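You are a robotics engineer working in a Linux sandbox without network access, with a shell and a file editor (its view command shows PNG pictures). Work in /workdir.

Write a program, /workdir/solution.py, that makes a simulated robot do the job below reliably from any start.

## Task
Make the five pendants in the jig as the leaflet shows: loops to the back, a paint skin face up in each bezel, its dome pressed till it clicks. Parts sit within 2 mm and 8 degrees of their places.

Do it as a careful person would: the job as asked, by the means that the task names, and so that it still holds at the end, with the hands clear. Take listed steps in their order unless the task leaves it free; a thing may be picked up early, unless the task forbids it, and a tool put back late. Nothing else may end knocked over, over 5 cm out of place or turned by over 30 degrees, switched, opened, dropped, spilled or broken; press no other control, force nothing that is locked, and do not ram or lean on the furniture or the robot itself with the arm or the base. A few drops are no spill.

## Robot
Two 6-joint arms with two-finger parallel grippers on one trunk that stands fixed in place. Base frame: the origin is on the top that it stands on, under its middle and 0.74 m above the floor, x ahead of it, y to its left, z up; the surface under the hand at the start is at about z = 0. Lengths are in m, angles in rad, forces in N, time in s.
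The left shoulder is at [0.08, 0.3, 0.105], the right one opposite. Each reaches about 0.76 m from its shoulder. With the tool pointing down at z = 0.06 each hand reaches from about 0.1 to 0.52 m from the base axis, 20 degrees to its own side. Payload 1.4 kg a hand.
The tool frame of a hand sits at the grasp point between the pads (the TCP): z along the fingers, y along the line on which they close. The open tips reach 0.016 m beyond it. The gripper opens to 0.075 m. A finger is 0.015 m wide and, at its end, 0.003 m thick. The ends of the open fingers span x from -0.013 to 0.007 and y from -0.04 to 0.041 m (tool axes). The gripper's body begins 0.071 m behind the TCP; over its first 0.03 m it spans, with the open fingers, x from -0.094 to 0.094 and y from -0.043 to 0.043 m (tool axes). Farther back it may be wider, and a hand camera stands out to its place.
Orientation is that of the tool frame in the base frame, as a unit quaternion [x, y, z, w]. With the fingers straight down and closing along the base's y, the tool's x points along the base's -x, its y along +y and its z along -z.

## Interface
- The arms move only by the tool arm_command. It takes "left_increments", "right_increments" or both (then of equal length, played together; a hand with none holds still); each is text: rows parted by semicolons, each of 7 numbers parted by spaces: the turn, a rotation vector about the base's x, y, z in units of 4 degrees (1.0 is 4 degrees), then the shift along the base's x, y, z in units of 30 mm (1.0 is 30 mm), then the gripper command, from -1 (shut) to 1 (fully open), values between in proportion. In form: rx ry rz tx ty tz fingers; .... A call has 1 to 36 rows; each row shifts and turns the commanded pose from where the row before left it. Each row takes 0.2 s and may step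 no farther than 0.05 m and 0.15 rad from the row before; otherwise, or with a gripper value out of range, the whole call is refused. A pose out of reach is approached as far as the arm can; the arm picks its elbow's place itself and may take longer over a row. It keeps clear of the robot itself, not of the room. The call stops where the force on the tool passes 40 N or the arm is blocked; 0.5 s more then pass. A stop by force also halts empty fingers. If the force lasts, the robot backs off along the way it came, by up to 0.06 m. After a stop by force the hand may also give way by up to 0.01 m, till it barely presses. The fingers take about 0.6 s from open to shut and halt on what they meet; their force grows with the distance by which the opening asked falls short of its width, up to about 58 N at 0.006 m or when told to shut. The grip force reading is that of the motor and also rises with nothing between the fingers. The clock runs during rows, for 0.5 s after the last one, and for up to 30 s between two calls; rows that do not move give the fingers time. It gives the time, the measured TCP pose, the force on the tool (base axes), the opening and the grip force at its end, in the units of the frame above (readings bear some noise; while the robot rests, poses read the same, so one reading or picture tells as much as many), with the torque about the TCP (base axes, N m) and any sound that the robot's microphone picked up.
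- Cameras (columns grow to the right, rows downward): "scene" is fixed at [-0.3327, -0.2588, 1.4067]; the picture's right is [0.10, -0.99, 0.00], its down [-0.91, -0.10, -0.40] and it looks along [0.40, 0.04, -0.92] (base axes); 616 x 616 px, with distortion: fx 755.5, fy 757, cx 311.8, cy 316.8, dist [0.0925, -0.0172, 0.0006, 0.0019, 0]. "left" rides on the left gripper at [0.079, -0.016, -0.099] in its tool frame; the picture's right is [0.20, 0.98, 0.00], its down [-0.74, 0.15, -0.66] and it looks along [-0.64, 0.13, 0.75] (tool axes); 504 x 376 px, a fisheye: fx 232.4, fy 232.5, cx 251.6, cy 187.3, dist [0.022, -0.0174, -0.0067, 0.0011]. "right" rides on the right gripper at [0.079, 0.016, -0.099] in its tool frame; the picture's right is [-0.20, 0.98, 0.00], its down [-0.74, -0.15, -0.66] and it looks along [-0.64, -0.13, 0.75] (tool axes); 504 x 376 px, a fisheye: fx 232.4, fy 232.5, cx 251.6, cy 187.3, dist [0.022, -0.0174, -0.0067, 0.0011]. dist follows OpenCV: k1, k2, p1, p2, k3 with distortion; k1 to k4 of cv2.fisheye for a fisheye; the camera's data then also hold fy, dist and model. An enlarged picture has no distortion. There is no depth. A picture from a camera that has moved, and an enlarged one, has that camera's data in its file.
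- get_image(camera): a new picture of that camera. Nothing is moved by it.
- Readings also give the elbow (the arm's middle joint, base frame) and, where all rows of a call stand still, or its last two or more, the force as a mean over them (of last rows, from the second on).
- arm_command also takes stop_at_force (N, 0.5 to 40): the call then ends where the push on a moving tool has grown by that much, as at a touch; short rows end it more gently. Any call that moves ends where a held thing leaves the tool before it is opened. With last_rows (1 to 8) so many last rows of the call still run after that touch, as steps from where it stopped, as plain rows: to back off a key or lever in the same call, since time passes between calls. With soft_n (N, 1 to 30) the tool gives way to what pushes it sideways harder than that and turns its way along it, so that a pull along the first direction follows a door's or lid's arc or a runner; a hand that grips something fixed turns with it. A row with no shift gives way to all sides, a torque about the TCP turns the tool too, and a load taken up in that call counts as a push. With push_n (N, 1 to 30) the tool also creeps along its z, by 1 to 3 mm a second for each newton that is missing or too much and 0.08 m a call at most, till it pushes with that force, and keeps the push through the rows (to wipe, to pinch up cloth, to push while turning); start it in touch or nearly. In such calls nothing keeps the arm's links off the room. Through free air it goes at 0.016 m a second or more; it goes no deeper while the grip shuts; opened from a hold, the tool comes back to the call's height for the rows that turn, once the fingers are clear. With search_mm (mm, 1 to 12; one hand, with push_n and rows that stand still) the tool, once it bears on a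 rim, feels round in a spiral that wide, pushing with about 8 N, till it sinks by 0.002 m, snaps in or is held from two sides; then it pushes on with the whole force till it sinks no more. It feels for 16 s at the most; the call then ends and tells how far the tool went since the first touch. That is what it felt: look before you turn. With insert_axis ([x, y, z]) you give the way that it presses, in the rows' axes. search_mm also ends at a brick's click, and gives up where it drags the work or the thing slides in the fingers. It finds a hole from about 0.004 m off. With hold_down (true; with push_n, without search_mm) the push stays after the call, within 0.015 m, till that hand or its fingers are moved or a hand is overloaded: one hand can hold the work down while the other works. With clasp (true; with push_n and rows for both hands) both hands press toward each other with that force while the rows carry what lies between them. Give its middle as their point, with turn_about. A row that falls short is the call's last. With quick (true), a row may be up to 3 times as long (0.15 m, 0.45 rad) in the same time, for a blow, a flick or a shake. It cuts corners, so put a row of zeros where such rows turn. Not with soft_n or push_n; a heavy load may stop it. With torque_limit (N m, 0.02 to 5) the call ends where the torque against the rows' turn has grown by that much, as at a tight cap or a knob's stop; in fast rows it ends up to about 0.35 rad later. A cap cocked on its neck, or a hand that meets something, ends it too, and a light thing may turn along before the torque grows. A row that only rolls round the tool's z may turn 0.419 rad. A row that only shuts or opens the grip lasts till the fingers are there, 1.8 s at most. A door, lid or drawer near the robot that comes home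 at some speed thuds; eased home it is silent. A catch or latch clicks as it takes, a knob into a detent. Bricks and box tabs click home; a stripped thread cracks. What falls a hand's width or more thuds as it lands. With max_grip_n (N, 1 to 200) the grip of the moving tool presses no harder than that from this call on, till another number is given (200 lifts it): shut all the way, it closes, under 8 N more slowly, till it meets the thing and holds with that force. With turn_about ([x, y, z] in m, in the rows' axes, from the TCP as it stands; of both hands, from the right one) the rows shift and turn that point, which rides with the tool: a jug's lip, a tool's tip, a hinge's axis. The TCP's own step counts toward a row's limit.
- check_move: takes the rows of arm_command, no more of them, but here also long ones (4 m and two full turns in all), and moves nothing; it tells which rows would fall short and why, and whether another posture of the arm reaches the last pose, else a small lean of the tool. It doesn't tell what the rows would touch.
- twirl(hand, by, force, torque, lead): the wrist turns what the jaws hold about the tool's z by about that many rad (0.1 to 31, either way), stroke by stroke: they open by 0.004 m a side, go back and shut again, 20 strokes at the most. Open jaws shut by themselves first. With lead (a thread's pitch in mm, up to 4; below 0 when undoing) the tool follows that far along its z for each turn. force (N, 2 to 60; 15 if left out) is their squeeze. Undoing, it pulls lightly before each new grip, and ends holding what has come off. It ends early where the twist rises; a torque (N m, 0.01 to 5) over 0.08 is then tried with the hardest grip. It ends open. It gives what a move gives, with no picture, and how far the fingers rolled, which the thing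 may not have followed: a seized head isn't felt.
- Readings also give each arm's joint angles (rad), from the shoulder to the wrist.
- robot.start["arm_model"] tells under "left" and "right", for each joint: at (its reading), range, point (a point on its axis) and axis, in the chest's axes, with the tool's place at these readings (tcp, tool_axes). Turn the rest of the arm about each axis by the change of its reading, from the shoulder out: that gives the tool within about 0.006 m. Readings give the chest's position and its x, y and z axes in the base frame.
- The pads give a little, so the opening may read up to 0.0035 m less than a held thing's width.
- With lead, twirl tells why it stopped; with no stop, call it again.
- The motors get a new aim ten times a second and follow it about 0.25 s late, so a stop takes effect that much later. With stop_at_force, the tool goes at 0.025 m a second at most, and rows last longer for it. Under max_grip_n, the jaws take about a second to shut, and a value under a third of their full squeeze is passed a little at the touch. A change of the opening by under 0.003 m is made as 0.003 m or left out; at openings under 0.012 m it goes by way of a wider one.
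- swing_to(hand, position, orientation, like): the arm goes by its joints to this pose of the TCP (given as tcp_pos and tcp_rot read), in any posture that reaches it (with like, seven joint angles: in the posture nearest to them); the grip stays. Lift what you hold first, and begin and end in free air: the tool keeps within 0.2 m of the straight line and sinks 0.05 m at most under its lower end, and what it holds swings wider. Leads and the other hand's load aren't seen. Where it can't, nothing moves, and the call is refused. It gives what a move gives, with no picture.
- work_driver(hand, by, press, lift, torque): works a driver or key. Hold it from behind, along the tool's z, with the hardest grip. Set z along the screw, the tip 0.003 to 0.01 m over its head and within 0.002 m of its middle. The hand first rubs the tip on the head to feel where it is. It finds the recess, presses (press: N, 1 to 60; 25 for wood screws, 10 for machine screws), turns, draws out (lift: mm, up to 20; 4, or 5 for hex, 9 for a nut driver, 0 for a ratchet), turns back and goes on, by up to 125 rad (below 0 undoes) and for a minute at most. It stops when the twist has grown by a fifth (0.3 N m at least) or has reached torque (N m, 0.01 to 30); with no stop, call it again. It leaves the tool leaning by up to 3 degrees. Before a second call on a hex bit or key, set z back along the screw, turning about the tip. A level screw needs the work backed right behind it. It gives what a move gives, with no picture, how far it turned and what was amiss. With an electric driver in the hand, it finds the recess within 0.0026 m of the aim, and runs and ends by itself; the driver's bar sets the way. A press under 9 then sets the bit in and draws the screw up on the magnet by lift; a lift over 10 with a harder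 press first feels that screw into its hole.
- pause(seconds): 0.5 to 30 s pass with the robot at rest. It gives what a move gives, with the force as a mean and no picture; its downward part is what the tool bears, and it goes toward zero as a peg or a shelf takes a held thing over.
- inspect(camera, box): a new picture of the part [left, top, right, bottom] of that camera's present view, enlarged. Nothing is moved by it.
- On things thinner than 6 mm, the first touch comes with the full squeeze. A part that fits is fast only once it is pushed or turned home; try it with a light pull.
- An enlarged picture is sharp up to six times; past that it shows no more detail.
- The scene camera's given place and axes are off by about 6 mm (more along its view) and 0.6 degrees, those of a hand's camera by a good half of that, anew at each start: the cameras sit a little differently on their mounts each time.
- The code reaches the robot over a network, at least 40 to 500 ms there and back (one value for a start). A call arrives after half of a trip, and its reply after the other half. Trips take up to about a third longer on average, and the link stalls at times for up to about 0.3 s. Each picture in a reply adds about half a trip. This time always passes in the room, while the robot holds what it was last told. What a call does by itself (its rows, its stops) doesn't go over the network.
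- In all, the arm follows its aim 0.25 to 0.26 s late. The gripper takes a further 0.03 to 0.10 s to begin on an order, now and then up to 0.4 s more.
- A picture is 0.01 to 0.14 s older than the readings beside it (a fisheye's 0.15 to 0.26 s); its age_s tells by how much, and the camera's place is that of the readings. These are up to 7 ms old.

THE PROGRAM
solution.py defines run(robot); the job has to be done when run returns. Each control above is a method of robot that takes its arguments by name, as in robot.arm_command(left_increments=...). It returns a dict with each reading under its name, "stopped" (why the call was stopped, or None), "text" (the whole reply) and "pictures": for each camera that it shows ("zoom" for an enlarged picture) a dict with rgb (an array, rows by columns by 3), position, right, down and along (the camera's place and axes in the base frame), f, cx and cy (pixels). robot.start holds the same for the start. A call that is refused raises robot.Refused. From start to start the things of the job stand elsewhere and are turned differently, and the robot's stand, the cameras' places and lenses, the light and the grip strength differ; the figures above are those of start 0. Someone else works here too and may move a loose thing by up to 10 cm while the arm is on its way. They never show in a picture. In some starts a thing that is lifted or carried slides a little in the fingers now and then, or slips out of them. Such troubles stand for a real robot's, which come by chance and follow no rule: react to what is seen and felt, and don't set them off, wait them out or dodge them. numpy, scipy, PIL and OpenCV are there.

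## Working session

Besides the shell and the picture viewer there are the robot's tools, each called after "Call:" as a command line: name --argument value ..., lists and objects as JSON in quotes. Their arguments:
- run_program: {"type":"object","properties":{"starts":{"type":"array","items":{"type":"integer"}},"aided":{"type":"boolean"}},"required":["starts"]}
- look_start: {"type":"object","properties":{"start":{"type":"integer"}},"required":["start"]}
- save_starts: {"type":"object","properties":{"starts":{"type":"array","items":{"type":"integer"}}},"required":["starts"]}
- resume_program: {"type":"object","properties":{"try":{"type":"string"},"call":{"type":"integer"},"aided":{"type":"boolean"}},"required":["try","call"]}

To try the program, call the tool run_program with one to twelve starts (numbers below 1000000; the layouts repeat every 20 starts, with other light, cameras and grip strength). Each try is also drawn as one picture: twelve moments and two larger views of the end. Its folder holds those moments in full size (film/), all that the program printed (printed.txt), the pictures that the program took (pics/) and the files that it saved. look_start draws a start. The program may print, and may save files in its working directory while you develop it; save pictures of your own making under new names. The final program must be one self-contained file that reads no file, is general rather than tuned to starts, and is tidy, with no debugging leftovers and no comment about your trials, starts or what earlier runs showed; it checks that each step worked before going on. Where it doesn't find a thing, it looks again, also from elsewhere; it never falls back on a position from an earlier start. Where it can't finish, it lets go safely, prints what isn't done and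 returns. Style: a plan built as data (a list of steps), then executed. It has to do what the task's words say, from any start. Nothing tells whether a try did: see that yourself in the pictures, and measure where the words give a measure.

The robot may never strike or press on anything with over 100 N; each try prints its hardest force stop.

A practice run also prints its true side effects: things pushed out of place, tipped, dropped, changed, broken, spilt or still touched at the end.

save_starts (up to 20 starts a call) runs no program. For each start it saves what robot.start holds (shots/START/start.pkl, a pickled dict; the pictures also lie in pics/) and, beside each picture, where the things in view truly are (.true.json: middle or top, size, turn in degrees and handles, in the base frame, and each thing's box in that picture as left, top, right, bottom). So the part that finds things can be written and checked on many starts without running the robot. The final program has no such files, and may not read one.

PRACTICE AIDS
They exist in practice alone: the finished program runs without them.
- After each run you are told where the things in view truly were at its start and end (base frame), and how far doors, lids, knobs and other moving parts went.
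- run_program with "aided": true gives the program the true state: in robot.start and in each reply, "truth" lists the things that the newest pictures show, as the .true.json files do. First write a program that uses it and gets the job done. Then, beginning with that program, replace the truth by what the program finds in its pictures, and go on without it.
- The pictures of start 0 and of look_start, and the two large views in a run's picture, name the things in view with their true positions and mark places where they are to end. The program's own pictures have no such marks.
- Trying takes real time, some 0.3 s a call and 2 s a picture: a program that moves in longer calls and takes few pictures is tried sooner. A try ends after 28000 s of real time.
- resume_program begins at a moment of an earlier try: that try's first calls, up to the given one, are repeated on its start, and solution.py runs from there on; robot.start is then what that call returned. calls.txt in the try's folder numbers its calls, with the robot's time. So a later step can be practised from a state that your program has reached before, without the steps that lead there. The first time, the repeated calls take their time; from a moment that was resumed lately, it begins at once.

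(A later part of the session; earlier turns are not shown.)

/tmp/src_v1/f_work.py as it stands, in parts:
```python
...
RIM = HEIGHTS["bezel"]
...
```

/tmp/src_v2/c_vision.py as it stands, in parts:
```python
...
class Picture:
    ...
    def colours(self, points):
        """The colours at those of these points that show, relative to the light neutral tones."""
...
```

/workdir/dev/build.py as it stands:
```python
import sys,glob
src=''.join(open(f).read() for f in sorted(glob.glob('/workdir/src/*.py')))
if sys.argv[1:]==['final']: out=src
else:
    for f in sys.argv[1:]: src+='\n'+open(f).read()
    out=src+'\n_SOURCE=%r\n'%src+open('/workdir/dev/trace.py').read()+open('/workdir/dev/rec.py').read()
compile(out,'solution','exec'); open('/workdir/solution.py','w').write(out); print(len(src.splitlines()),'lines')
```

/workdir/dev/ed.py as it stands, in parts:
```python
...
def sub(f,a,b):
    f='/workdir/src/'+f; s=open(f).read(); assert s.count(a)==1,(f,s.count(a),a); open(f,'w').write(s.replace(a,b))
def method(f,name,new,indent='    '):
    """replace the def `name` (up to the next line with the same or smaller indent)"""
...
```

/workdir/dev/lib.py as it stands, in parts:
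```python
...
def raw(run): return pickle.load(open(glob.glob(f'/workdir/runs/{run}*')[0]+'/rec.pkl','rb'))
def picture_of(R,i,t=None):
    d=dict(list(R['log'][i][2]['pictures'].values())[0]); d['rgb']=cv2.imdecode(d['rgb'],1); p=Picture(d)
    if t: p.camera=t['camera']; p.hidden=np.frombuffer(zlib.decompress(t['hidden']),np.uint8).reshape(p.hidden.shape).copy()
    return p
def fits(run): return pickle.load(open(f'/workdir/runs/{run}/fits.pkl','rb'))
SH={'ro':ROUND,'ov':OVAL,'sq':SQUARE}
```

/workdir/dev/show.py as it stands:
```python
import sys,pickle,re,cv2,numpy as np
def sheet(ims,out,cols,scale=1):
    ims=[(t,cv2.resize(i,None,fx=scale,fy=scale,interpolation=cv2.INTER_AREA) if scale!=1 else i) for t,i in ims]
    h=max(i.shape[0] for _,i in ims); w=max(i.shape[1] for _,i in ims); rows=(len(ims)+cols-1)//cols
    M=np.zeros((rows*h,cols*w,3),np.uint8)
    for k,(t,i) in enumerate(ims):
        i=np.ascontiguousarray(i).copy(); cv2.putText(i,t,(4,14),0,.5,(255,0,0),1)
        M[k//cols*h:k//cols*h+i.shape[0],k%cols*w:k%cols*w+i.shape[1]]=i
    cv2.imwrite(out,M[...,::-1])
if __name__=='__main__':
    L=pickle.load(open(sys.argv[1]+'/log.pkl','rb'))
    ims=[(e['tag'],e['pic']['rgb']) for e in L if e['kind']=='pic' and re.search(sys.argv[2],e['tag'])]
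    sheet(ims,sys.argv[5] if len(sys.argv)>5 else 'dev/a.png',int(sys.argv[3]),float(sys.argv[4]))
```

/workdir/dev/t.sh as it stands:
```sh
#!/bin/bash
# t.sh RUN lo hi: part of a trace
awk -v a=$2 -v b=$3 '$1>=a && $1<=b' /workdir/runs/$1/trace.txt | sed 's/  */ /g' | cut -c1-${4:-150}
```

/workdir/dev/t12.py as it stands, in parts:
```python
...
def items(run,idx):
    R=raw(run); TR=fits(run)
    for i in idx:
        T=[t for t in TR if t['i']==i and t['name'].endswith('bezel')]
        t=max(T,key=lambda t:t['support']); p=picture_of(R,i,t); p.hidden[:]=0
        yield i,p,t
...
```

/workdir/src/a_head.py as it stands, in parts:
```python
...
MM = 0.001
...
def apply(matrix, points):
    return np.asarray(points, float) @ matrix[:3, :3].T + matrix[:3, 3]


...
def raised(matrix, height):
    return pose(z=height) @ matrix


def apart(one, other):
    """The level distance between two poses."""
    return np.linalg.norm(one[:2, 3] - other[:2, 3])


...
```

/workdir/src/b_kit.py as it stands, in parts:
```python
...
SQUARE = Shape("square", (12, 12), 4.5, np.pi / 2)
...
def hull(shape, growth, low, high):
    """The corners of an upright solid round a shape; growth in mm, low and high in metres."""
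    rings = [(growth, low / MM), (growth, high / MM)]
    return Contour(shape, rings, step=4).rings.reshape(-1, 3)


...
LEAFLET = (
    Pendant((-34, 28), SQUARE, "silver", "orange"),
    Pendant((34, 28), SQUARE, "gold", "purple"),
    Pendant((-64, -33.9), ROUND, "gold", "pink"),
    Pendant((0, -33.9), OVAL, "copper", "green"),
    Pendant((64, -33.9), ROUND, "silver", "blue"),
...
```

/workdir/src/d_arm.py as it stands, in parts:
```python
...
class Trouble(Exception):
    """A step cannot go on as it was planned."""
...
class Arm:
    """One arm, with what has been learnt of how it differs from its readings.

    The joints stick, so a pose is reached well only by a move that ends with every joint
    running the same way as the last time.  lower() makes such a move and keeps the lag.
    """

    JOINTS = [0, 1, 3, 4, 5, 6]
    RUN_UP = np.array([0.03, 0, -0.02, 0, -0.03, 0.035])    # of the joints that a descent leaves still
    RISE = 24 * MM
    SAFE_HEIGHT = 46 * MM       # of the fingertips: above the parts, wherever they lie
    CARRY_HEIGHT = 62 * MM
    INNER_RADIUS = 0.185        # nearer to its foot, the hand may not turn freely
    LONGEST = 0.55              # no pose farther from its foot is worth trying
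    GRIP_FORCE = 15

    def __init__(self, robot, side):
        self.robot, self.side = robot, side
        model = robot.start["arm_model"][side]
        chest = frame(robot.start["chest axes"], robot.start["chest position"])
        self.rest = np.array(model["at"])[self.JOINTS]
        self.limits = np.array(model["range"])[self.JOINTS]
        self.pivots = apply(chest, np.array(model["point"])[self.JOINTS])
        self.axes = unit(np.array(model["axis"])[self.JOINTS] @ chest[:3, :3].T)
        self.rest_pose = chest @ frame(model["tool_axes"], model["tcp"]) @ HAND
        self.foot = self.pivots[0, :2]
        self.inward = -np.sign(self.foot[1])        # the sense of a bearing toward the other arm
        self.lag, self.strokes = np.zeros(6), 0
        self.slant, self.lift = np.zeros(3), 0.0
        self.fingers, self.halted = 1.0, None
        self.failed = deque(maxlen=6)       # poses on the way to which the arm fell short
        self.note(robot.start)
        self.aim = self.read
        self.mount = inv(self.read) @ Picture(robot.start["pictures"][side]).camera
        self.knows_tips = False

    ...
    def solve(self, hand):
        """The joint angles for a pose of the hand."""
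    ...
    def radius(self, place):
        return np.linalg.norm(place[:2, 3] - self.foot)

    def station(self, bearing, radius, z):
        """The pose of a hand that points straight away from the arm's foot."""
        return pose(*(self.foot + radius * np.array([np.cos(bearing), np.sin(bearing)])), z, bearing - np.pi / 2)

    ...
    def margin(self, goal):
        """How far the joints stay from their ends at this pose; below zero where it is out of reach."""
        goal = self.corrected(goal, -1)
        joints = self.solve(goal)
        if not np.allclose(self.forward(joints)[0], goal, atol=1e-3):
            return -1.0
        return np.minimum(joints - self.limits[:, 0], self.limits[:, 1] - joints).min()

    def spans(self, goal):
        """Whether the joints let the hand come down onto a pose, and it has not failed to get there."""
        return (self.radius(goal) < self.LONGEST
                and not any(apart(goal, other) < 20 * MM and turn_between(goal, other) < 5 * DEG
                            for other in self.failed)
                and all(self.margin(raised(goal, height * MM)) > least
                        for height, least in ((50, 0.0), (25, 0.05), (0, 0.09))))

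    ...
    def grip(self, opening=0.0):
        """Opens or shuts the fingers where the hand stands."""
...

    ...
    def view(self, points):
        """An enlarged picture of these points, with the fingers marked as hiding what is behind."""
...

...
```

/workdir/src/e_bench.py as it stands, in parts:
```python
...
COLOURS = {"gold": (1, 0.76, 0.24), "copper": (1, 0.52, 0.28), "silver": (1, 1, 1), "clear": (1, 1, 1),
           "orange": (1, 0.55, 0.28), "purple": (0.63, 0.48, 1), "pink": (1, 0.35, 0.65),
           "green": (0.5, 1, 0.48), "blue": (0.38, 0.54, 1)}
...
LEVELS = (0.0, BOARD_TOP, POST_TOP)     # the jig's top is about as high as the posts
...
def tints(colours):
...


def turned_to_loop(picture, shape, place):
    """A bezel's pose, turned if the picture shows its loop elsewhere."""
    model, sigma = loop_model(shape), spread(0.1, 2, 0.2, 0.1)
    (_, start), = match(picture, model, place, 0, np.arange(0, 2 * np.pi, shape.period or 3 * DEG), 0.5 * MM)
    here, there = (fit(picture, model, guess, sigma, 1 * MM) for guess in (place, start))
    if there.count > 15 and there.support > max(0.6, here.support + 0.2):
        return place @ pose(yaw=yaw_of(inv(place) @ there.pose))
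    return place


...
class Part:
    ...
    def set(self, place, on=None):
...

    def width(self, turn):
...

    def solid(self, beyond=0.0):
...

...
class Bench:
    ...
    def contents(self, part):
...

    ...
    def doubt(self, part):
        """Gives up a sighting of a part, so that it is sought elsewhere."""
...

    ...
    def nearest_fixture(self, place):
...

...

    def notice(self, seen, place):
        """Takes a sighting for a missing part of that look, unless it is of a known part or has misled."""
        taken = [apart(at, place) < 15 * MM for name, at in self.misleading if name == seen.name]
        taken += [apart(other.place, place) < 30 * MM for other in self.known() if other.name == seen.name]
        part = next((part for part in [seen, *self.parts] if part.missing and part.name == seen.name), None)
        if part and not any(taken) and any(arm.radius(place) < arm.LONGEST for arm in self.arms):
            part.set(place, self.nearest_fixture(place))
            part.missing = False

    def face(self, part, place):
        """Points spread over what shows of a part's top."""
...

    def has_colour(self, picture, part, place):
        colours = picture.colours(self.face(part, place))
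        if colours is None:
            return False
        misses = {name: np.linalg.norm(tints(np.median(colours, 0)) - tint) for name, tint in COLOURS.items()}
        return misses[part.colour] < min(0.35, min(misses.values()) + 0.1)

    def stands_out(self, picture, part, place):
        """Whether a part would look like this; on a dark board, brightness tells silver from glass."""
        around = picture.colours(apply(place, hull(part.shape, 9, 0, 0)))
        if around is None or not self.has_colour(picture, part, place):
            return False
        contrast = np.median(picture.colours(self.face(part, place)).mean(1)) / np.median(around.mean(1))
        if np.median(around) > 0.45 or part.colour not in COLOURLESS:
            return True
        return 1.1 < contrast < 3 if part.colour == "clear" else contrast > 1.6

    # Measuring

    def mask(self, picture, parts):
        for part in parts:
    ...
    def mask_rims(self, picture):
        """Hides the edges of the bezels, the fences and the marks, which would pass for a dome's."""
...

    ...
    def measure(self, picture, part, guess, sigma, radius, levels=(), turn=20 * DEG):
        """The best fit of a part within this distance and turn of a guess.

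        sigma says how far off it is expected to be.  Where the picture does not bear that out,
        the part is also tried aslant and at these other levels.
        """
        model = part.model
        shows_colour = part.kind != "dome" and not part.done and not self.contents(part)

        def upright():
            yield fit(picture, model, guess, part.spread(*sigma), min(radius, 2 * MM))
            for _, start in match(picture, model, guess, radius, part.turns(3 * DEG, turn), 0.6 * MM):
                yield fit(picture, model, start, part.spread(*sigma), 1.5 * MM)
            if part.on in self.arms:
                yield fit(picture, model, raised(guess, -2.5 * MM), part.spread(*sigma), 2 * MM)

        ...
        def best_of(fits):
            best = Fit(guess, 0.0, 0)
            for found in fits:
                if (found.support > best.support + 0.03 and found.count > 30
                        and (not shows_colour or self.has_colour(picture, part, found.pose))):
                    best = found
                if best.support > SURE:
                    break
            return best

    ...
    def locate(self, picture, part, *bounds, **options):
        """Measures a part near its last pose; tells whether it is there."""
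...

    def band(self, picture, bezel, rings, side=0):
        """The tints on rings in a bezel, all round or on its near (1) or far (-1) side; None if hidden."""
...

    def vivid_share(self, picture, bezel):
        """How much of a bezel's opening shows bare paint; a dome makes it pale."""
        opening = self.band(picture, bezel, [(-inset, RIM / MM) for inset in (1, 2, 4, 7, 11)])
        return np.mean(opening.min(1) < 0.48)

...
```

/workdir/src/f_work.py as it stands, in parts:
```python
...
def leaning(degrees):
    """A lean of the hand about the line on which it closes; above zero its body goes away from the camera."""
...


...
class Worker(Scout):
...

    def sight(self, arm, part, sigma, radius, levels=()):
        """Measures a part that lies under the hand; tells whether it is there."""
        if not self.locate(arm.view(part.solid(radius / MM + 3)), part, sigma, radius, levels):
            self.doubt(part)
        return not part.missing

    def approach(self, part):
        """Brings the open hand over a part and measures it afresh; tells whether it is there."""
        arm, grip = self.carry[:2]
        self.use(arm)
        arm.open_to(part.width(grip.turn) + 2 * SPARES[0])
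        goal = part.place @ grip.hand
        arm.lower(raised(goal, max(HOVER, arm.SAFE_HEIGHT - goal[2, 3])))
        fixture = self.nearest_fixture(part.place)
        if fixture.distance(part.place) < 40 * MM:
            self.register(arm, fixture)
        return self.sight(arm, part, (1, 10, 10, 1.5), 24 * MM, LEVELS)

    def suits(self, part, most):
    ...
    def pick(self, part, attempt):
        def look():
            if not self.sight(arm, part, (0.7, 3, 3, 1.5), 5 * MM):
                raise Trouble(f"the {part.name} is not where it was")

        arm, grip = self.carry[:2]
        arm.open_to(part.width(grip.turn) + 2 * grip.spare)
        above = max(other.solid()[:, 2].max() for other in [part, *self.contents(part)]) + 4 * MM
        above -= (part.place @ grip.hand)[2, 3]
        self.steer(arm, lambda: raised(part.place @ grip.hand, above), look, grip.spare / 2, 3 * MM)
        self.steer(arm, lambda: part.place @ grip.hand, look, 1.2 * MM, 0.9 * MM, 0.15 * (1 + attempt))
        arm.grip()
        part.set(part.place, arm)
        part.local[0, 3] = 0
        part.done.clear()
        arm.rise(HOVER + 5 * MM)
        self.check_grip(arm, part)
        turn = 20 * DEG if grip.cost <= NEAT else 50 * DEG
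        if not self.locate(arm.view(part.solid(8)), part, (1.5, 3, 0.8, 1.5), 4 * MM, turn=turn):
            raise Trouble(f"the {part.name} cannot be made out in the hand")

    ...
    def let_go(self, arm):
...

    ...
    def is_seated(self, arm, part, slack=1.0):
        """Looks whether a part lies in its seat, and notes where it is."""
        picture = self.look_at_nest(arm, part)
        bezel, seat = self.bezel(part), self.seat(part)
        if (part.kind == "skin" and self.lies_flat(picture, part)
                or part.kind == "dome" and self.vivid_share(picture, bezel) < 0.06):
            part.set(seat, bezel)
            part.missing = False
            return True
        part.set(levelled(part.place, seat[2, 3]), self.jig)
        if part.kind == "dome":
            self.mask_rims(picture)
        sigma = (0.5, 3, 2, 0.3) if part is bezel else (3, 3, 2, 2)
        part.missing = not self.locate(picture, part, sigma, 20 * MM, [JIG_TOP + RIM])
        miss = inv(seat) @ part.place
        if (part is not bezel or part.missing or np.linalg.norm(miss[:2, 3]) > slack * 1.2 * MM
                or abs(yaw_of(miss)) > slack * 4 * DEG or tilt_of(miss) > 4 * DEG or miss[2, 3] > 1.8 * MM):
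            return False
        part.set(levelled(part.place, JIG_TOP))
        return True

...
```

```bash
cd /workdir/dev; OMP_NUM_THREADS=1 python3 v.py 022_start17 265,267,269 3 0.6; cat lib.py; cat replay.py
```

```text
import sys,glob,pickle,json,time,os; sys.path.insert(0,'/workdir/dev')
for _f in sorted(glob.glob('/workdir/src/*.py')): exec(compile(open(_f).read(),_f,'exec'))
from show import sheet
def draw(p,items,k=1,mask=True):
    im=p.rgb.copy()
    if mask: im[p.hidden>0]=im[p.hidden>0]*[.8,.8,1]+[0,0,30]
    im=cv2.resize(np.clip(im,0,255).astype(np.uint8),None,fx=k,fy=k,interpolation=cv2.INTER_CUBIC)
    for n,(m,T) in enumerate(items):
        for u in seen_edges(p,m,T)[1]: cv2.circle(im,tuple(((u+.5)*k).astype(int).tolist()),0 if k<2 else 1,[(0,255,255),(255,0,0),(0,255,0),(255,0,255)][n%4],-1)
    return im
def six(T): d=untwist(T); return '[%5.1f %5.1f %5.1f | %6.2f %6.2f %6.2f]'%(*(d[:3]/DEG),*(d[3:]/MM))
def load(run):
    run=glob.glob(f'/workdir/runs/{run}*')[0] if not os.path.isdir(run) else run
    R=pickle.load(open(run+'/rec.pkl','rb'))
    for n,k,r in R['log']:
        if isinstance(r,dict):
            for p in r['pictures'].values(): p['rgb']=cv2.imdecode(p['rgb'],1)
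    return R
def pics(R): return [(i,k['camera'],list(r['pictures'].values())[0]) for i,(n,k,r) in enumerate(R['log']) if isinstance(r,dict) and r['pictures']]
import zlib
def raw(run): return pickle.load(open(glob.glob(f'/workdir/runs/{run}*')[0]+'/rec.pkl','rb'))
def picture_of(R,i,t=None):
    d=dict(list(R['log'][i][2]['pictures'].values())[0]); d['rgb']=cv2.imdecode(d['rgb'],1); p=Picture(d)
    if t: p.camera=t['camera']; p.hidden=np.frombuffer(zlib.decompress(t['hidden']),np.uint8).reshape(p.hidden.shape).copy()
    return p
def fits(run): return pickle.load(open(f'/workdir/runs/{run}/fits.pkl','rb'))
SH={'ro':ROUND,'ov':OVAL,'sq':SQUARE}
"""python3 replay.py RUN [from to] [new]: replays a run; prints a trace; TR holds fits."""
import lib
from lib import *
exec(open('/workdir/dev/trace.py').read())
class End(BaseException): pass
class Replay:
    class Refused(Exception): pass
    def __init__(s,R,last=10**9): s.start=R['start']; s.log=R['log'][:last+1]; s.i=0
    def __getattr__(s,n):
        def call(**k):
            if s.i>=len(s.log): raise End('log ended')
            m,kk,r=s.log[s.i]
            if m!=n: raise End(f'diverged at {s.i}: {n} vs {m}')
            s.i+=1
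            if isinstance(r,str): raise s.Refused(r)
            return dict(r,pictures={c:dict(p,rgb=cv2.imdecode(p['rgb'],1)) for c,p in r['pictures'].items()})
        return call
def replay(run,lo=0,hi=10**9,new=False,hook=None):
    R=raw(run); rob=Replay(R,hi)
    import types; mod=types.ModuleType('sol'); sys.modules['sol']=mod; G=mod.__dict__
    exec(compile(''.join(open(f).read() for f in sorted(glob.glob('/workdir/src/*.py'))) if new else R['source'],'sol','exec'),G)
    def say(*a):
        if lo<=rob.i-1<=hi: print(rob.i-1,*a)
    G['print']=lambda *a,**k: say('PRINT',*a)
    TR,ctx=_instrument(G,lambda:rob.i-1,say)
    if hook: hook(G,rob)
    try: G['run'](rob)
    except End as e: print('END',e)
    return TR,G,ctx,R
if __name__=='__main__':
    a=sys.argv[1:]; new='new' in a; a=[x for x in a if x!='new']
    replay(a[0],*map(int,a[1:3]),new=new)Traceback (most recent call last):
  File "/workdir/dev/v.py", line 7, in <module>
    d=dict(list(R['log'][i][2]['pictures'].values())[0]); d['rgb']=cv2.imdecode(d['rgb'],1); p=Picture(d); im=d['rgb'].copy(); best={}
           ~~~~~~~~~~~~~~~~~~~~~~~~~~~~~~~~~~~~~~~~~^^^
IndexError: list index out of range
```

```bash
cd /workdir; dev/t.sh 022_start17 255 275 | cut -c1-170
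```

```text
255 fit sq-skin 0.95/78 [ 0.0 -0.0 0.0 | 0.02 0.03 0.01] follow
256 fit BOARD 0.94/119 [ 0.1 0.0 0.1 | -0.23 0.09 0.02] register
256 within [ -0.1 -0.3 0.2 | 1.01 -0.10 0.30] True
257 play {'max_grip_n': 15} w 44.3 F [-0.6, 0.1, 0.1] z 15.4 
260 choose purple square skin right turn 180 lean 0 spare 7.0 tips 0.6 cost 0.0 spin 180 seat
260 == approach purple square skin
263 lower r [256.5 94.3 46. ] [ 0.5 0.2 -0.1 | -0.57 0.55 -3.30] lag [ 1 9 -1 0 15 -6]
264 fit BOARD 1.00/134 [ 1.9 0.4 -0.1 | 25.65 16.06 4.03] register
265 locate sq-skin True 0.96/115 x1 [ -0.7 -0.1 -0.2 | -0.20 0.71 -0.95] sight tilt 1 z 14.1
266 == pick purple square skin 
268 lower r [272. 68.8 21.3] [ 0.0 0.2 0.2 | -0.36 0.74 -1.68] lag [ 0 9 -7 3 15 -3]
269 locate sq-skin False 0.00/0 x15 [ -0.0 -0.0 -0.0 | -0.00 0.00 -0.00] sight tilt 1 z 14.1
269 PRINT To seat the purple square skin: the purple square skin is not where it was.
270 == look_over [257. 94.]
274 fit BOARD 1.00/132 [ -0.5 0.4 -0.3 | -29.67 -17.24 1.02] register
275 noticed purple square skin [254. 98. 15.] -90 notice_parts
```

```bash
cd /workdir/dev; OMP_NUM_THREADS=1 python3 v.py 022_start17 265,269,275 3 0.7 raw
```

```text
(no output)
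```

View /workdir/dev/a.png

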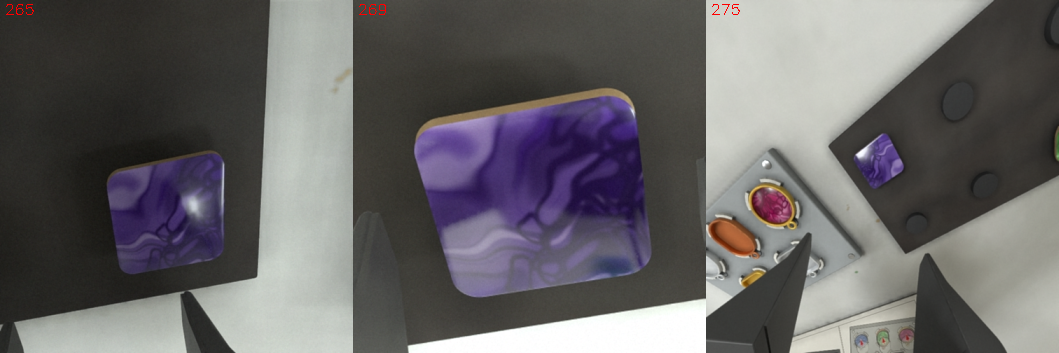

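```bash
cd /workdir/dev; cat > t17.py <<'E'
from lib import *
R=raw('022_start17'); TR=fits('022_start17')
for i in (265,269):
    t=max([t for t in TR if t['i']==i and t['name']=='sq-skin'],key=lambda t:t['support']); p=picture_of(R,i,t)
    pts=apply(t['pose'],np.vstack([hull(SQUARE,-k,3*MM,3*MM) for k in (3,6,9)]))
    c=p.colours(pts); print(i,t['support'],tints(np.median(c,0)).round(2), np.median(tints(c),0).round(2))
    s=tints(c).min(1); v=c[s<=np.percentile(s,40)]; print(tints(np.median(v,0)).round(2))
    print({n:round(float(np.linalg.norm(tints(np.median(c,0))-t)),2) for n,t in COLOURS.items()})
E
OMP_NUM_THREADS=1 python3 t17.py
```

```text
265 0.9565217391304348 [0.71 0.55 1.  ] [0.7  0.55 1.  ]
[0.64 0.48 1.  ]
{'gold': 0.84, 'copper': 0.78, 'silver': 0.53, 'clear': 0.53, 'orange': 0.78, 'purple': 0.11, 'pink': 0.5, 'green': 0.72, 'blue': 0.33}
269 0.9739130434782609 [0.91 0.91 1.  ] [0.87 0.81 1.  ]
[0.66 0.47 1.  ]
{'gold': 0.78, 'copper': 0.82, 'silver': 0.13, 'clear': 0.13, 'orange': 0.81, 'purple': 0.51, 'pink': 0.67, 'green': 0.67, 'blue': 0.64}
```

```bash
cd /workdir; python3 dev/digest.py 022_start17 -q | cut -c1-150 | head -90
```

```text
##### 022_start17 lowers 313 relays 20
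   137 locate sq-bezel True 0.75/232 x54 [ -5.9 0.2 0.3 | -7.03 -3.55 7.78] sight tilt 6 z 22.8
   198 within [ 0.3 0.1 -0.0 | 0.45 1.28 1.33] False (5 misses) put copper oval bezel
   269 locate sq-skin False 0.00/0 x15 [ -0.0 -0.0 -0.0 | -0.00 0.00 -0.00] sight tilt 1 z 14.1
   269 PRINT To seat the purple square skin: the purple square skin is not where it was.
   270 == look_over [257. 94.]
   275 noticed purple square skin [254. 98. 15.] -90 notice_parts
   294 within [ 0.2 0.4 0.1 | -1.12 0.71 4.24] False (5 misses) pick purple square skin 
   599 choose clear round dome right turn 315 lean 24 spare 7.0 tips 4.0 cost 2.4 spin 15 POST
   615 locate ro-dome False 0.50/92 x15 [ -0.3 -0.2 0.0 | -1.31 0.16 0.49] sight tilt 2 z 14.0
   615 PRINT To seat the clear round dome: the clear round dome is not where it was.
   616 == look_over [ 193. -307.]
   619 == look_over [ 181. -447.]
   622 locate ro-dome False 0.35/92 x41 [ -1.8 -0.4 -0.0 | 31.66 61.47 -3.84] notice_stray tilt 2 z 6.2
   622 == look_over [293. 129.]
   626 locate ro-dome False 0.41/92 x41 [ -1.1 0.3 0.0 | 44.36 37.48 -4.54] notice_stray tilt 1 z 5.5
   626 == look_over [292. 269.]
   629 locate ro-dome True 0.67/92 x41 [-18.5 36.6 -0.5 | -35.54 43.15 -9.51] notice_stray tilt 41 z 0.5
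   629 noticed clear round dome [334. 305. 0.] -90 notice_stray
   629 choose clear round dome left turn 330 lean -18 spare 3.5 tips 5.5 cost 30.3 spin 30 POST
   633 locate ro-dome False 0.25/92 x54 [ 0.2 0.4 -0.0 | 0.63 3.44 -2.22] sight tilt 41 z -2.6
   633 == look_from_scene [ 130. -367.]
   636 == look_from_scene [ 130. -207.]
   638 == look_from_scene [ 300. -367.]
   640 == look_from_scene [ 300. -207.]
   642 == look_from_scene [ 130. -527.]
   644 == look_from_scene [ 300. -527.]
   646 == look_from_scene [130. -47.]
   648 == look_from_scene [300. -47.]
   650 == look_from_scene [130. 113.]
   652 == look_from_scene [300. 113.]
   654 == look_from_scene [130. 273.]
   656 == look_from_scene [300. 273.]
   658 == look_from_scene [130. 433.]
   660 == look_from_scene [300. 433.]
   662 == look_over [ 130. -367.]
   665 == look_over [ 130. -207.]
   668 locate ro-dome True 0.69/48 x41 [ 20.7 30.2 -0.6 | 20.56 -86.49 -1.00] notice_stray tilt 37 z 3.0
   668 noticed clear round dome [ 151. -294. 3.] -1 notice_stray
   671 choose clear round dome right turn 225 lean 16 spare 7.0 tips 5.5 cost 18.4 spin 90 POST
   675 locate ro-dome False 0.20/86 x54 [ 0.1 -0.2 0.0 | -4.67 17.30 -11.85] sight tilt 37 z 1.6
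   675 == look_over [ 300. -367.]
   678 locate ro-dome False 0.38/92 x41 [ -0.3 1.1 0.0 | 68.10 82.21 3.30] notice_stray tilt 1 z 7.3
   678 == look_over [ 300. -207.]
   681 noticed clear round dome [ 230. -148. 10.] 0 notice_stray
   683 choose clear round dome right turn 270 lean 0 spare 7.0 tips 5.5 cost 29.3 spin 45 POST
   689 choose clear round dome right turn 270 lean 0 spare 7.0 tips 5.5 cost 22.6 spin 45 POST
   694 choose clear round dome right turn 270 lean -12 spare 7.0 tips 5.5 cost 18.0 spin 90 POST
   699 choose clear round dome right turn 270 lean 0 spare 7.0 tips 5.5 cost 19.3 spin 60 POST
   747 PRINT To seat the clear round dome: the gold round bezel cannot be made out in its nest.
   757 PRINT To seat the clear round dome: the gold round bezel cannot be made out in its nest.
   758 == set_aside clear round dome
   771 locate ov-dome False 0.18/88 x54 [ 0.7 0.1 25.0 | -3.35 5.77 0.64] sight tilt 1 z 15.6
   771 == look_over [ 185. -439.]
   774 noticed clear oval dome [ 189. -407. 6.] -99 notice_parts
   792 within [ 0.5 0.2 0.1 | 0.11 0.84 -1.64] False (5 misses) pick clear oval dome 
   875 PRINT To seat the clear round dome: the silver round bezel cannot be made out in its nest.
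   881 PRINT To seat the clear round dome: the silver round bezel cannot be made out in its nest.
   887 PRINT To seat the clear round dome: the silver round bezel cannot be made out in its nest.
   888 == set_aside clear round dome
   897 locate ro-bezel False 0.27/230 x28 [ -0.4 0.1 1.8 | 0.83 -0.82 -0.21] is_seated tilt 0 z 15.8
   897 -> False [ 0.0 0.0 0.2 | -0.21 -0.34 0.00]
   897 == look_over [ 238. -134.]
   900 locate ro-bezel True 0.79/164 x41 [-21.7 4.0 55.5 | -6.58 -82.70 -5.61] notice_stray tilt 21 z 14.4
   900 noticed silver round bezel [ 156. -127. 14.] -34 notice_stray
   904 locate ro-bezel True 0.89/216 x6 [ 16.1 -13.4 -8.2 | 2.75 4.04 -8.45] sight tilt 2 z 4.7
   929 locate ro-dome False 0.22/92 x54 [ -0.4 -0.2 0.0 | 13.86 -22.70 -0.66] sight tilt 0 z -0.7
   929 == look_over [ 160. -127.]
   931 noticed clear round dome [ 242. -161. 18.] 45 notice_stray
   937 choose clear round dome right turn 225 lean -12 spare 7.0 tips 5.5 cost 12.4 spin 135 POST
   943 choose clear round dome right turn 225 lean -6 spare 7.0 tips 5.5 cost 17.4 spin 135 POST
   948 choose clear round dome right turn 225 lean -12 spare 7.0 tips 5.5 cost 16.8 spin 135 POST
   1006 PRINT To seat the clear round dome: the gold round bezel cannot be made out in its nest.
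   1012 PRINT To seat the clear round dome: the gold round bezel cannot be made out in its nest.
   1020 PRINT To seat the clear round dome: the gold round bezel cannot be made out in its nest.
   1021 == set_aside clear round dome
   1048 PRINT To seat the clear round dome: the silver round bezel cannot be made out in its nest.
   1054 PRINT To seat the clear round dome: the silver round bezel cannot be made out in its nest.
   1060 PRINT To seat the clear round dome: the silver round bezel cannot be made out in its nest.
   1061 == set_aside clear round dome
   1070 locate ro-bezel False 0.29/228 x28 [ 0.3 0.2 5.0 | 1.17 -5.83 0.10] is_seated tilt 0 z 16.1
   1070 -> False [ 0.0 0.0 -0.5 | 0.08 0.15 0.00]
   1070 == look_over [ 234. -156.]
   1073 locate ro-bezel True 0.75/165 x41 [-11.8 -2.2 91.9 | -27.86 -78.71 -7.18] notice_stray tilt 11 z 12.8
   1073 noticed silver round bezel [ 155. -128. 13.] 2 notice_stray
   1102 locate ro-dome False 0.17/92 x54 [ -0.1 0.3 -0.0 | -22.25 -13.67 0.31] sight tilt 0 z 0.3
   1102 == look_over [ 160. -127.]
   1105 locate ro-dome True 0.88/48 x23 [ 13.7 -10.5 0.7 | -79.36 -25.96 5.45] notice_stray tilt 17 z 9.4
   1105 noticed clear round dome [ 235. -164. 9.] 136 notice_stray
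   1107 choose clear round dome right turn 150 lean -18 spare 7.0 tips 5.5 cost 33.3 spin 210 POST
```

```bash
cd /workdir; ls runs/022_start17 | head -20; grep -n "oval dome" runs/022_start17/trace.txt | head; dev/t.sh 022_start17 599 616 | cut -c1-150; dev/t.sh 022_start17 758 775 | cut -c1-150; cd dev;  OMP_NUM_THREADS=1 python3 v.py 022_start17 615,618,770,771,774 5 0.5 raw
```

```text
calls.txt
film
film.png
fits.pkl
pics
printed.txt
rec.pkl
solution.py
trace.txt
18:17    noticed clear oval dome [ 234. -404.   15.] -99 notice_parts
785:767 choose clear oval dome right turn 0 lean 0 spare 7.0 tips 4.0 cost 0.0 spin 0 seat
786:767 == approach clear oval dome
792:774    noticed clear oval dome [ 189. -407.    6.] -99 notice_parts
793:775 choose clear oval dome right turn 0 lean 0 spare 7.0 tips 4.0 cost 0.0 spin 0 seat
794:775 == approach clear oval dome
798:780 == pick clear oval dome 
822:797 == put clear oval dome
838:809 == is_seated right clear oval dome 
599 choose clear round dome right turn 315 lean 24 spare 7.0 tips 4.0 cost 2.4 spin 15 POST
599 == approach clear round dome
601 lower r [ 147.9 -349.2 46. ] [ 0.3 -0.7 0.3 | 2.19 4.29 0.99] lag [ 0 -5 4 11 2 1]
602 fit BOARD 0.84/148 [ -3.8 0.8 4.9 | -19.41 4.71 5.27] register
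603 locate ro-dome True 0.91/85 x1 [ 1.1 -0.5 0.0 | 0.05 0.60 0.93] sight tilt 1 z 15.9
609 choose clear round dome right turn 315 lean 0 spare 7.0 tips 4.0 cost 0.0 spin 45 seat
609 == approach clear round dome
610 lower r [ 155.9 -334.4 46. ] [ -0.3 -0.1 0.1 | 0.60 -0.24 -0.91] lag [ 1 -9 3 12 2 3]
611 fit BOARD 0.89/178 [ 0.7 1.0 -1.2 | 4.95 -2.78 -7.52] register
612 locate ro-dome True 0.86/92 x1 [ -0.6 -0.9 -0.0 | -0.09 0.38 -2.41] sight tilt 1 z 13.5
613 == pick clear round dome 
614 lower r [ 153.3 -339.1 30. ] [ -0.1 -0.2 0.2 | 0.58 -0.34 -0.26] lag [ 1 -9 2 12 0 4]
615 locate ro-dome False 0.50/92 x15 [ -0.3 -0.2 0.0 | -1.31 0.16 0.49] sight tilt 2 z 14.0
615 PRINT To seat the clear round dome: the clear round dome is not where it was.
616 == look_over [ 193. -307.]
758 == set_aside clear round dome
760 lower r [ 160.1 -126.9 11.7] [ 0.6 -0.0 -0.0 | -0.66 -1.13 -2.98] lag [ -7 15 -10 9 -6 -3]
761 lower r [ 160.1 -126.9 2.7] [ -0.2 -0.0 -0.1 | -0.03 0.54 3.46] lag [-7 15 -4 0 -6 -4]
762 play {'max_grip_n': 15} w 51.7 F [-1.1, 0.3, 1.6] z 4.2 
763 == visit gold round bezel
765 lower r [238. -29.5 50. ] [ -0.3 -0.2 0.2 | 1.28 0.53 -0.85] lag [-2 11 -2 -3 -3 3]
766 fit JIG_AND_PLATE 0.88/604 [ -0.3 0.2 0.1 | 0.12 -0.46 0.60] register
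766 == is_seated right gold round bezel 
767 fit JIG 0.96/97 [ 0.2 -0.3 -0.1 | 0.06 0.36 0.10] view_nest
767 locate ro-bezel True 0.84/229 x1 [ -0.1 -0.1 1.8 | 0.08 0.06 -0.33] is_seated tilt 0 z 15.7
767 -> True [ 0.0 0.0 0.4 | -0.01 -0.81 0.00]
767 choose clear oval dome right turn 0 lean 0 spare 7.0 tips 4.0 cost 0.0 spin 0 seat
767 == approach clear oval dome
769 lower r [ 225.6 -414.9 46. ] [ 0.9 -0.1 0.0 | 0.98 4.29 -0.99] lag [-2 8 0 12 0 3]
770 fit BOARD 1.00/137 [ -1.6 -1.6 3.5 | -3.42 -4.34 2.16] register
771 locate ov-dome False 0.18/88 x54 [ 0.7 0.1 25.0 | -3.35 5.77 0.64] sight tilt 1 z 15.6
771 == look_over [ 185. -439.]
773 fit BOARD 1.00/132 [ 0.0 0.1 -0.1 | -4.50 7.02 0.77] register
774 noticed clear oval dome [ 189. -407. 6.] -99 notice_parts
775 choose clear oval dome right turn 0 lean 0 spare 7.0 tips 4.0 cost 0.0 spin 0 seat
775 == approach clear oval dome
```

View /workdir/dev/a.png

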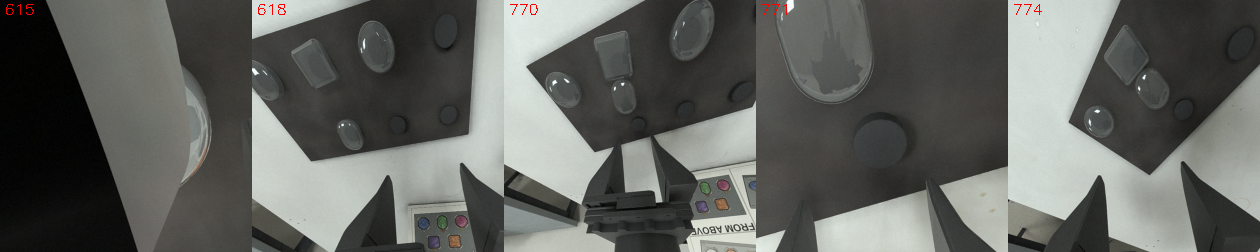

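```bash
cd /workdir/dev; cat ed.py; cat > t18.py <<'E'
from lib import *
import types
R=raw('022_start17')
class Rb: start=R['start']
for p in Rb.start['pictures'].values():
    if p['rgb'].ndim<3: p['rgb']=cv2.imdecode(p['rgb'],1)
a=Arm(Rb,'right')
print(a.mount[:3,3])
for lean in (0,-12,16):
  for r in (.1,.15,.2,.25,.3,.35,.4,.42,.45,.48):
    g=a.station(0.3,r,0.02)@leaning(lean)
    if a.margin(g)<0: continue
    print(lean,r,((a.solve(g)-a.solve(raised(g,0.024)))*1000).round(0),'cam %.0f'%(a.radius(g@a.mount)*1000))
E
OMP_NUM_THREADS=1 python3 t18.py
cat > t19.py <<'E'
# colour test: median against the more saturated half, over recorded chosen fits
from lib import *
import collections
out=collections.defaultdict(list)
for run in ['018_start0','018_start2','018_start6','018_start8','020_start3','020_start18','022_start5','022_start10','022_start15']:
    R=raw(run); TR=fits(run)
    for t in TR:
        if t.get('chosen') and t['support']>.7 and t['name'][3:] in('skin','bezel'):
            p=picture_of(R,t['i'],t); sh=SH[t['name'][:2]]; h=3*MM if 'skin' in t['name'] else 5*MM
            c=p.colours(apply(t['pose'],np.vstack([hull(sh,-k,h,h) for k in (3,6,9)])))
            if c is None: continue
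            s=tints(c).min(1); a=tints(np.median(c,0)); b=tints(np.median(c[s<=np.median(s)],0))
            names=[(x.metal if 'bezel' in t['name'] else x.paint) for x in LEAFLET if x.shape is sh]
            n=min(names,key=lambda n:np.linalg.norm(b-COLOURS[n]))
            row=[]
            for v in (a,b):
                m={k:np.linalg.norm(v-COLOURS[k]) for k in COLOURS}; row+=[m[n],m[n]-min(m.values())]
            out[n].append(row+list(b))
for n,v in out.items(): v=np.array(v); print(n,len(v),'max',v[:,:4].max(0).round(2),'p95',np.percentile(v[:,:4],95,axis=0).round(2),'mean',v[:,4:].mean(0).round(2))
E
OMP_NUM_THREADS=1 python3 t19.py
```

```text
import re
def sub(f,a,b):
    f='/workdir/src/'+f; s=open(f).read(); assert s.count(a)==1,(f,s.count(a),a); open(f,'w').write(s.replace(a,b))
def method(f,name,new,indent='    '):
    """replace the def `name` (up to the next line with the same or smaller indent)"""
    f='/workdir/src/'+f; s=open(f).read()
    m=re.findall(r'^%sdef %s\(.*?(?=^\n*(?:%s\S|\S)|\Z)'%(indent,name,indent),s,re.S|re.M) if False else None
    L=s.split('\n'); at=[i for i,l in enumerate(L) if l.startswith(f'{indent}def {name}(')]; assert len(at)==1,(name,at)
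    i=at[0]; j=i+1
    while j<len(L) and (not L[j].strip() or L[j].startswith(indent+' ')): j+=1
    while not L[j-1].strip(): j-=1
    new=new.strip('\n').split('\n') if new.strip() else []
    if not new: j+=1
    open(f,'w').write('\n'.join(L[:i]+new+L[j:]))
[-0.0163285  -0.0780969   0.11433145]
0 0.1 [  -0.   24.   85. -109.   -0.   -0.] cam 27
0 0.15 [  -0.   31.   77. -108.    0.   -0.] cam 74
0 0.2 [   0.   32.   71. -102.    0.    0.] cam 123
0 0.25 [ -0.  29.  67. -96.   0.  -0.] cam 173
0 0.3 [ -0.  25.  66. -90.   0.  -0.] cam 223
0 0.35 [  0.  18.  69. -87.   0.   0.] cam 272
0 0.4 [  0.   7.  83. -90.   0.   0.] cam 322
0 0.42 [  0.  -2.  98. -96.   0.   0.] cam 342
0 0.45 [   0.  -62.  217. -155.    0.    0.] cam 372
-12 0.1 [  0.   3.  94. -97.   0.   0.] cam 16
-12 0.15 [  -0.   21.   86. -108.   -0.   -0.] cam 52
-12 0.2 [  -0.   29.   79. -107.   -0.   -0.] cam 101
-12 0.25 [   0.   30.   72. -102.    0.    0.] cam 151
-12 0.3 [  0.  28.  68. -96.   0.   0.] cam 201
-12 0.35 [  0.  24.  67. -91.   0.   0.] cam 250
-12 0.4 [ -0.  18.  70. -88.  -0.  -0.] cam 300
-12 0.42 [ -0.  14.  74. -88.   0.  -0.] cam 320
-12 0.45 [ -0.   7.  83. -91.  -0.  -0.] cam 350
-12 0.48 [   0.   -8.  110. -102.    0.    0.] cam 380
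16 0.1 [  -0.   43.   68. -111.    0.   -0.] cam 59
16 0.15 [   0.   40.   62. -102.   -0.    0.] cam 108
16 0.2 [  0.  35.  58. -94.  -0.   0.] cam 157
16 0.25 [ -0.  30.  58. -87.   0.  -0.] cam 207
16 0.3 [ -0.  22.  62. -84.   0.  -0.] cam 257
16 0.35 [ -0.  10.  78. -88.   0.  -0.] cam 307Traceback (most recent call last):
  File "/workdir/dev/t19.py", line 6, in <module>
    R=raw(run); TR=fits(run)
                   ~~~~^^^^^
  File "/workdir/dev/lib.py", line 26, in fits
    def fits(run): return pickle.load(open(f'/workdir/runs/{run}/fits.pkl','rb'))
                                      ~~~~^^^^^^^^^^^^^^^^^^^^^^^^^^^^^^^^^^^^^^
FileNotFoundError: [Errno 2] No such file or directory: '/workdir/runs/018_start0/fits.pkl'
```

```bash
cd /workdir/dev; ls ../runs/*/fits.pkl; sed -i "s/for run in \[.*\]:/for run in [f.split('\/')[-2] for f in glob.glob('..\/runs\/*\/fits.pkl') if '17' not in f]:/" t19.py; OMP_NUM_THREADS=1 python3 t19.py
```

```text
../runs/022_start10/fits.pkl
../runs/022_start15/fits.pkl
../runs/022_start17/fits.pkl
../runs/022_start5/fits.pkl
gold 44 max [0.36 0.01 0.31 0.03] p95 [0.29 0.   0.27 0.02] mean [1.   0.73 0.22]
silver 47 max [0.41 0.14 0.47 0.23] p95 [0.37 0.05 0.45 0.18] mean [0.94 0.92 0.98]
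copper 31 max [0.72 0.4  0.72 0.37] p95 [0.72 0.38 0.71 0.37] mean [0.97 0.57 0.31]
pink 12 max [0.12 0.   0.26 0.  ] p95 [0.11 0.   0.25 0.  ] mean [1.   0.17 0.58]
orange 13 max [0.05 0.   0.22 0.01] p95 [0.05 0.   0.22 0.01] mean [1.   0.49 0.12]
purple 13 max [0.25 0.   0.19 0.  ] p95 [0.22 0.   0.18 0.  ] mean [0.57 0.41 1.  ]
green 19 max [0.17 0.   0.16 0.  ] p95 [0.16 0.   0.15 0.  ] mean [0.44 1.   0.39]
blue 21 max [0.16 0.   0.25 0.  ] p95 [0.08 0.   0.25 0.  ] mean [0.24 0.45 1.  ]
```

```bash
cd /workdir; for r in runs/022_*; do awk '/== pick/{n=$5" "$6} /max_grip_n/{ if(n!=""){print n,$6; n=""}}' $r/trace.txt; done | sort | awk '{k=$1" "$2; a[k]=a[k]" "$3} END{for(k in a) print k,a[k]}' | sort
cd dev; cat > e.py <<'E'
from ed import *
# 1 colours
method('e_bench.py','has_colour','''
    def has_colour(self, picture, part, place):
        """Whether a part's top shows its colour; a sheen may grey half of a skin."""
        def agree(colours):
            misses = {name: np.linalg.norm(tints(np.median(colours, 0)) - tint) for name, tint in COLOURS.items()}
            return misses[part.colour] < min(0.35, min(misses.values()) + 0.1)

        colours = picture.colours(self.face(part, place))
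        if colours is None:
            return False
        deepest = colours[np.argsort(tints(colours).min(1))[:int(0.4 * len(colours))]]
        return agree(colours) or part.kind == "skin" and agree(deepest)

    def may_be(self, picture, part, place):
        """Whether the colours at a pose allow for a part; what lies under a dome shows, but pale."""
        if part.kind != "dome":
            return self.has_colour(picture, part, place)
        colours = picture.colours(self.face(part, place))
        return colours is not None and vivid_share(tints(colours)) < 0.25
''')
sub('e_bench.py','''def turned_to_loop(''','''def vivid_share(tinted):
    """How many of these tints are those of bare paint or metal."""
    return np.mean(tinted.min(1) < 0.48)


def turned_to_loop(''')
method('e_bench.py','vivid_share','''
    def is_glazed(self, picture, bezel):
        """Whether all of a bezel's opening looks pale, as it does under a dome."""
        return vivid_share(self.band(picture, bezel, [(-inset, RIM / MM) for inset in (1, 2, 4, 7, 11)])) < 0.06
''')
sub('f_work.py','self.vivid_share(picture, bezel) < 0.06','self.is_glazed(picture, bezel)')
sub('e_bench.py','''        the part is also tried aslant and at these other levels.
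''','''        the part is also tried aslant and at these other levels.  In a wide search its colour has to agree.
''')
sub('e_bench.py','shows_colour = part.kind != "dome" and not part.done and not self.contents(part)','by_colour = radius > 10 * MM and not part.done and not self.contents(part)')
sub('e_bench.py','(not shows_colour or self.has_colour(picture, part, found.pose))','(not by_colour or self.may_be(picture, part, found.pose))')
# 3 doubts
method('e_bench.py','notice','''
    def notice(self, seen, place):
        """Takes a sighting for a missing part of that look, unless it is of a known part or has misled twice."""
        misled = sum(apart(at, place) < 15 * MM for name, at in self.misleading if name == seen.name)
        known = any(apart(other.place, place) < 30 * MM for other in self.known() if other.name == seen.name)
        part = next((part for part in [seen, *self.parts] if part.missing and part.name == seen.name), None)
        if part and misled < 2 and not known and any(arm.radius(place) < arm.LONGEST for arm in self.arms):
            part.set(place, self.nearest_fixture(place))
            part.missing = False
''')
method('f_work.py','sight','''
    def sight(self, arm, part, sigma, radius, levels=()):
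        """Measures a part that lies under the hand; where it does not show, that pose is not tried again."""
        picture = arm.view(part.solid(radius / MM + 3))
        if part.kind == "dome" and part.on is self.jig:
            self.mask_rims(picture)
        seen = self.locate(picture, part, sigma, radius, levels)
        if not seen:
            arm.failed.append(arm.hand)
        return seen
''')
sub('f_work.py','''        return self.sight(arm, part, (1, 10, 10, 1.5), 24 * MM, LEVELS)
''','''        if not self.sight(arm, part, (1, 10, 10, 1.5), 24 * MM, LEVELS):
            self.doubt(part)
        return not part.missing
''')
sub('f_work.py','''        arm.grip()
        part.set(part.place, arm)
''','''        arm.grip()
        if arm.opening > part.width(grip.turn) + 2.5 * MM:
            self.let_go(arm)
            self.doubt(part)
            raise Trouble(f"the fingers meet something wider than the {part.name}")
        part.set(part.place, arm)
''')
sub('d_arm.py','# poses on the way to which the arm fell short','# poses that it fell short of, or from which it saw nothing')
# 2 camera
sub('d_arm.py','''        """Whether the joints let the hand come down onto a pose, and it has not failed to get there."""
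        return (self.radius(goal) < self.LONGEST
''','''        """Whether the hand can come down onto a pose with a free view, and has not failed there before."""
        return (self.radius(goal) < self.LONGEST and self.radius(goal @ self.mount) > self.SHOULDER
''')
sub('d_arm.py','''    GRIP_FORCE = 15
''','''    SHOULDER = 80 * MM          # nearer to its foot, the shoulder is in the camera's way
    GRIP_FORCE = 15
''')
# 5 run-up
sub('d_arm.py','RUN_UP = np.array([0.03, 0, -0.02, 0, -0.03, 0.035])    # of the joints that a descent leaves still','RUN_UP = np.array([0.03, -0.025, -0.02, 0, -0.03, 0.035])   # of the joints that a descent may leave still')
E
python3 e.py; cd ..; python3 dev/build.py
```

```text
oval bezel  34.4 34.6 34.6 34.6 34.9 35.0 35.0
oval dome  29.5 29.6 29.6 29.7
oval skin  29.2 29.3 29.3 29.3 29.3
round bezel  39.9 40.1 40.1 40.1 40.3 40.3 40.3 40.3 40.3 40.3 40.7
round dome  0.0 34.9 34.9 35.0 35.0 35.0 35.0 35.0 35.0 35.3 39.4 39.8 40.0 40.1 40.1 40.3
round skin  34.9 34.9 34.9 35.0 35.0 35.0 35.0 35.0 35.0 35.0
square bezel  37.4 37.4 37.6 37.6 37.6 37.6 37.6 37.6 37.7 45.4
square dome  32.6 32.6 32.6 32.7 32.7 32.7 32.7 32.8 32.8 41.0
square skin  32.2 32.2 32.3 32.3 32.3 32.3 32.6 32.7 32.7
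1768 lines
```

```bash
cd /workdir; sed -i 's/part.width(grip.turn) + 2.5 \* MM/part.width(grip.turn) + 2 * MM/' src/f_work.py; python3 dev/build.py; df -h /workdir | tail -1; du -sh runs
```

```text
1768 lines
/dev/vda        252G  6.4G   75G   8% /
4.6G	runs
```

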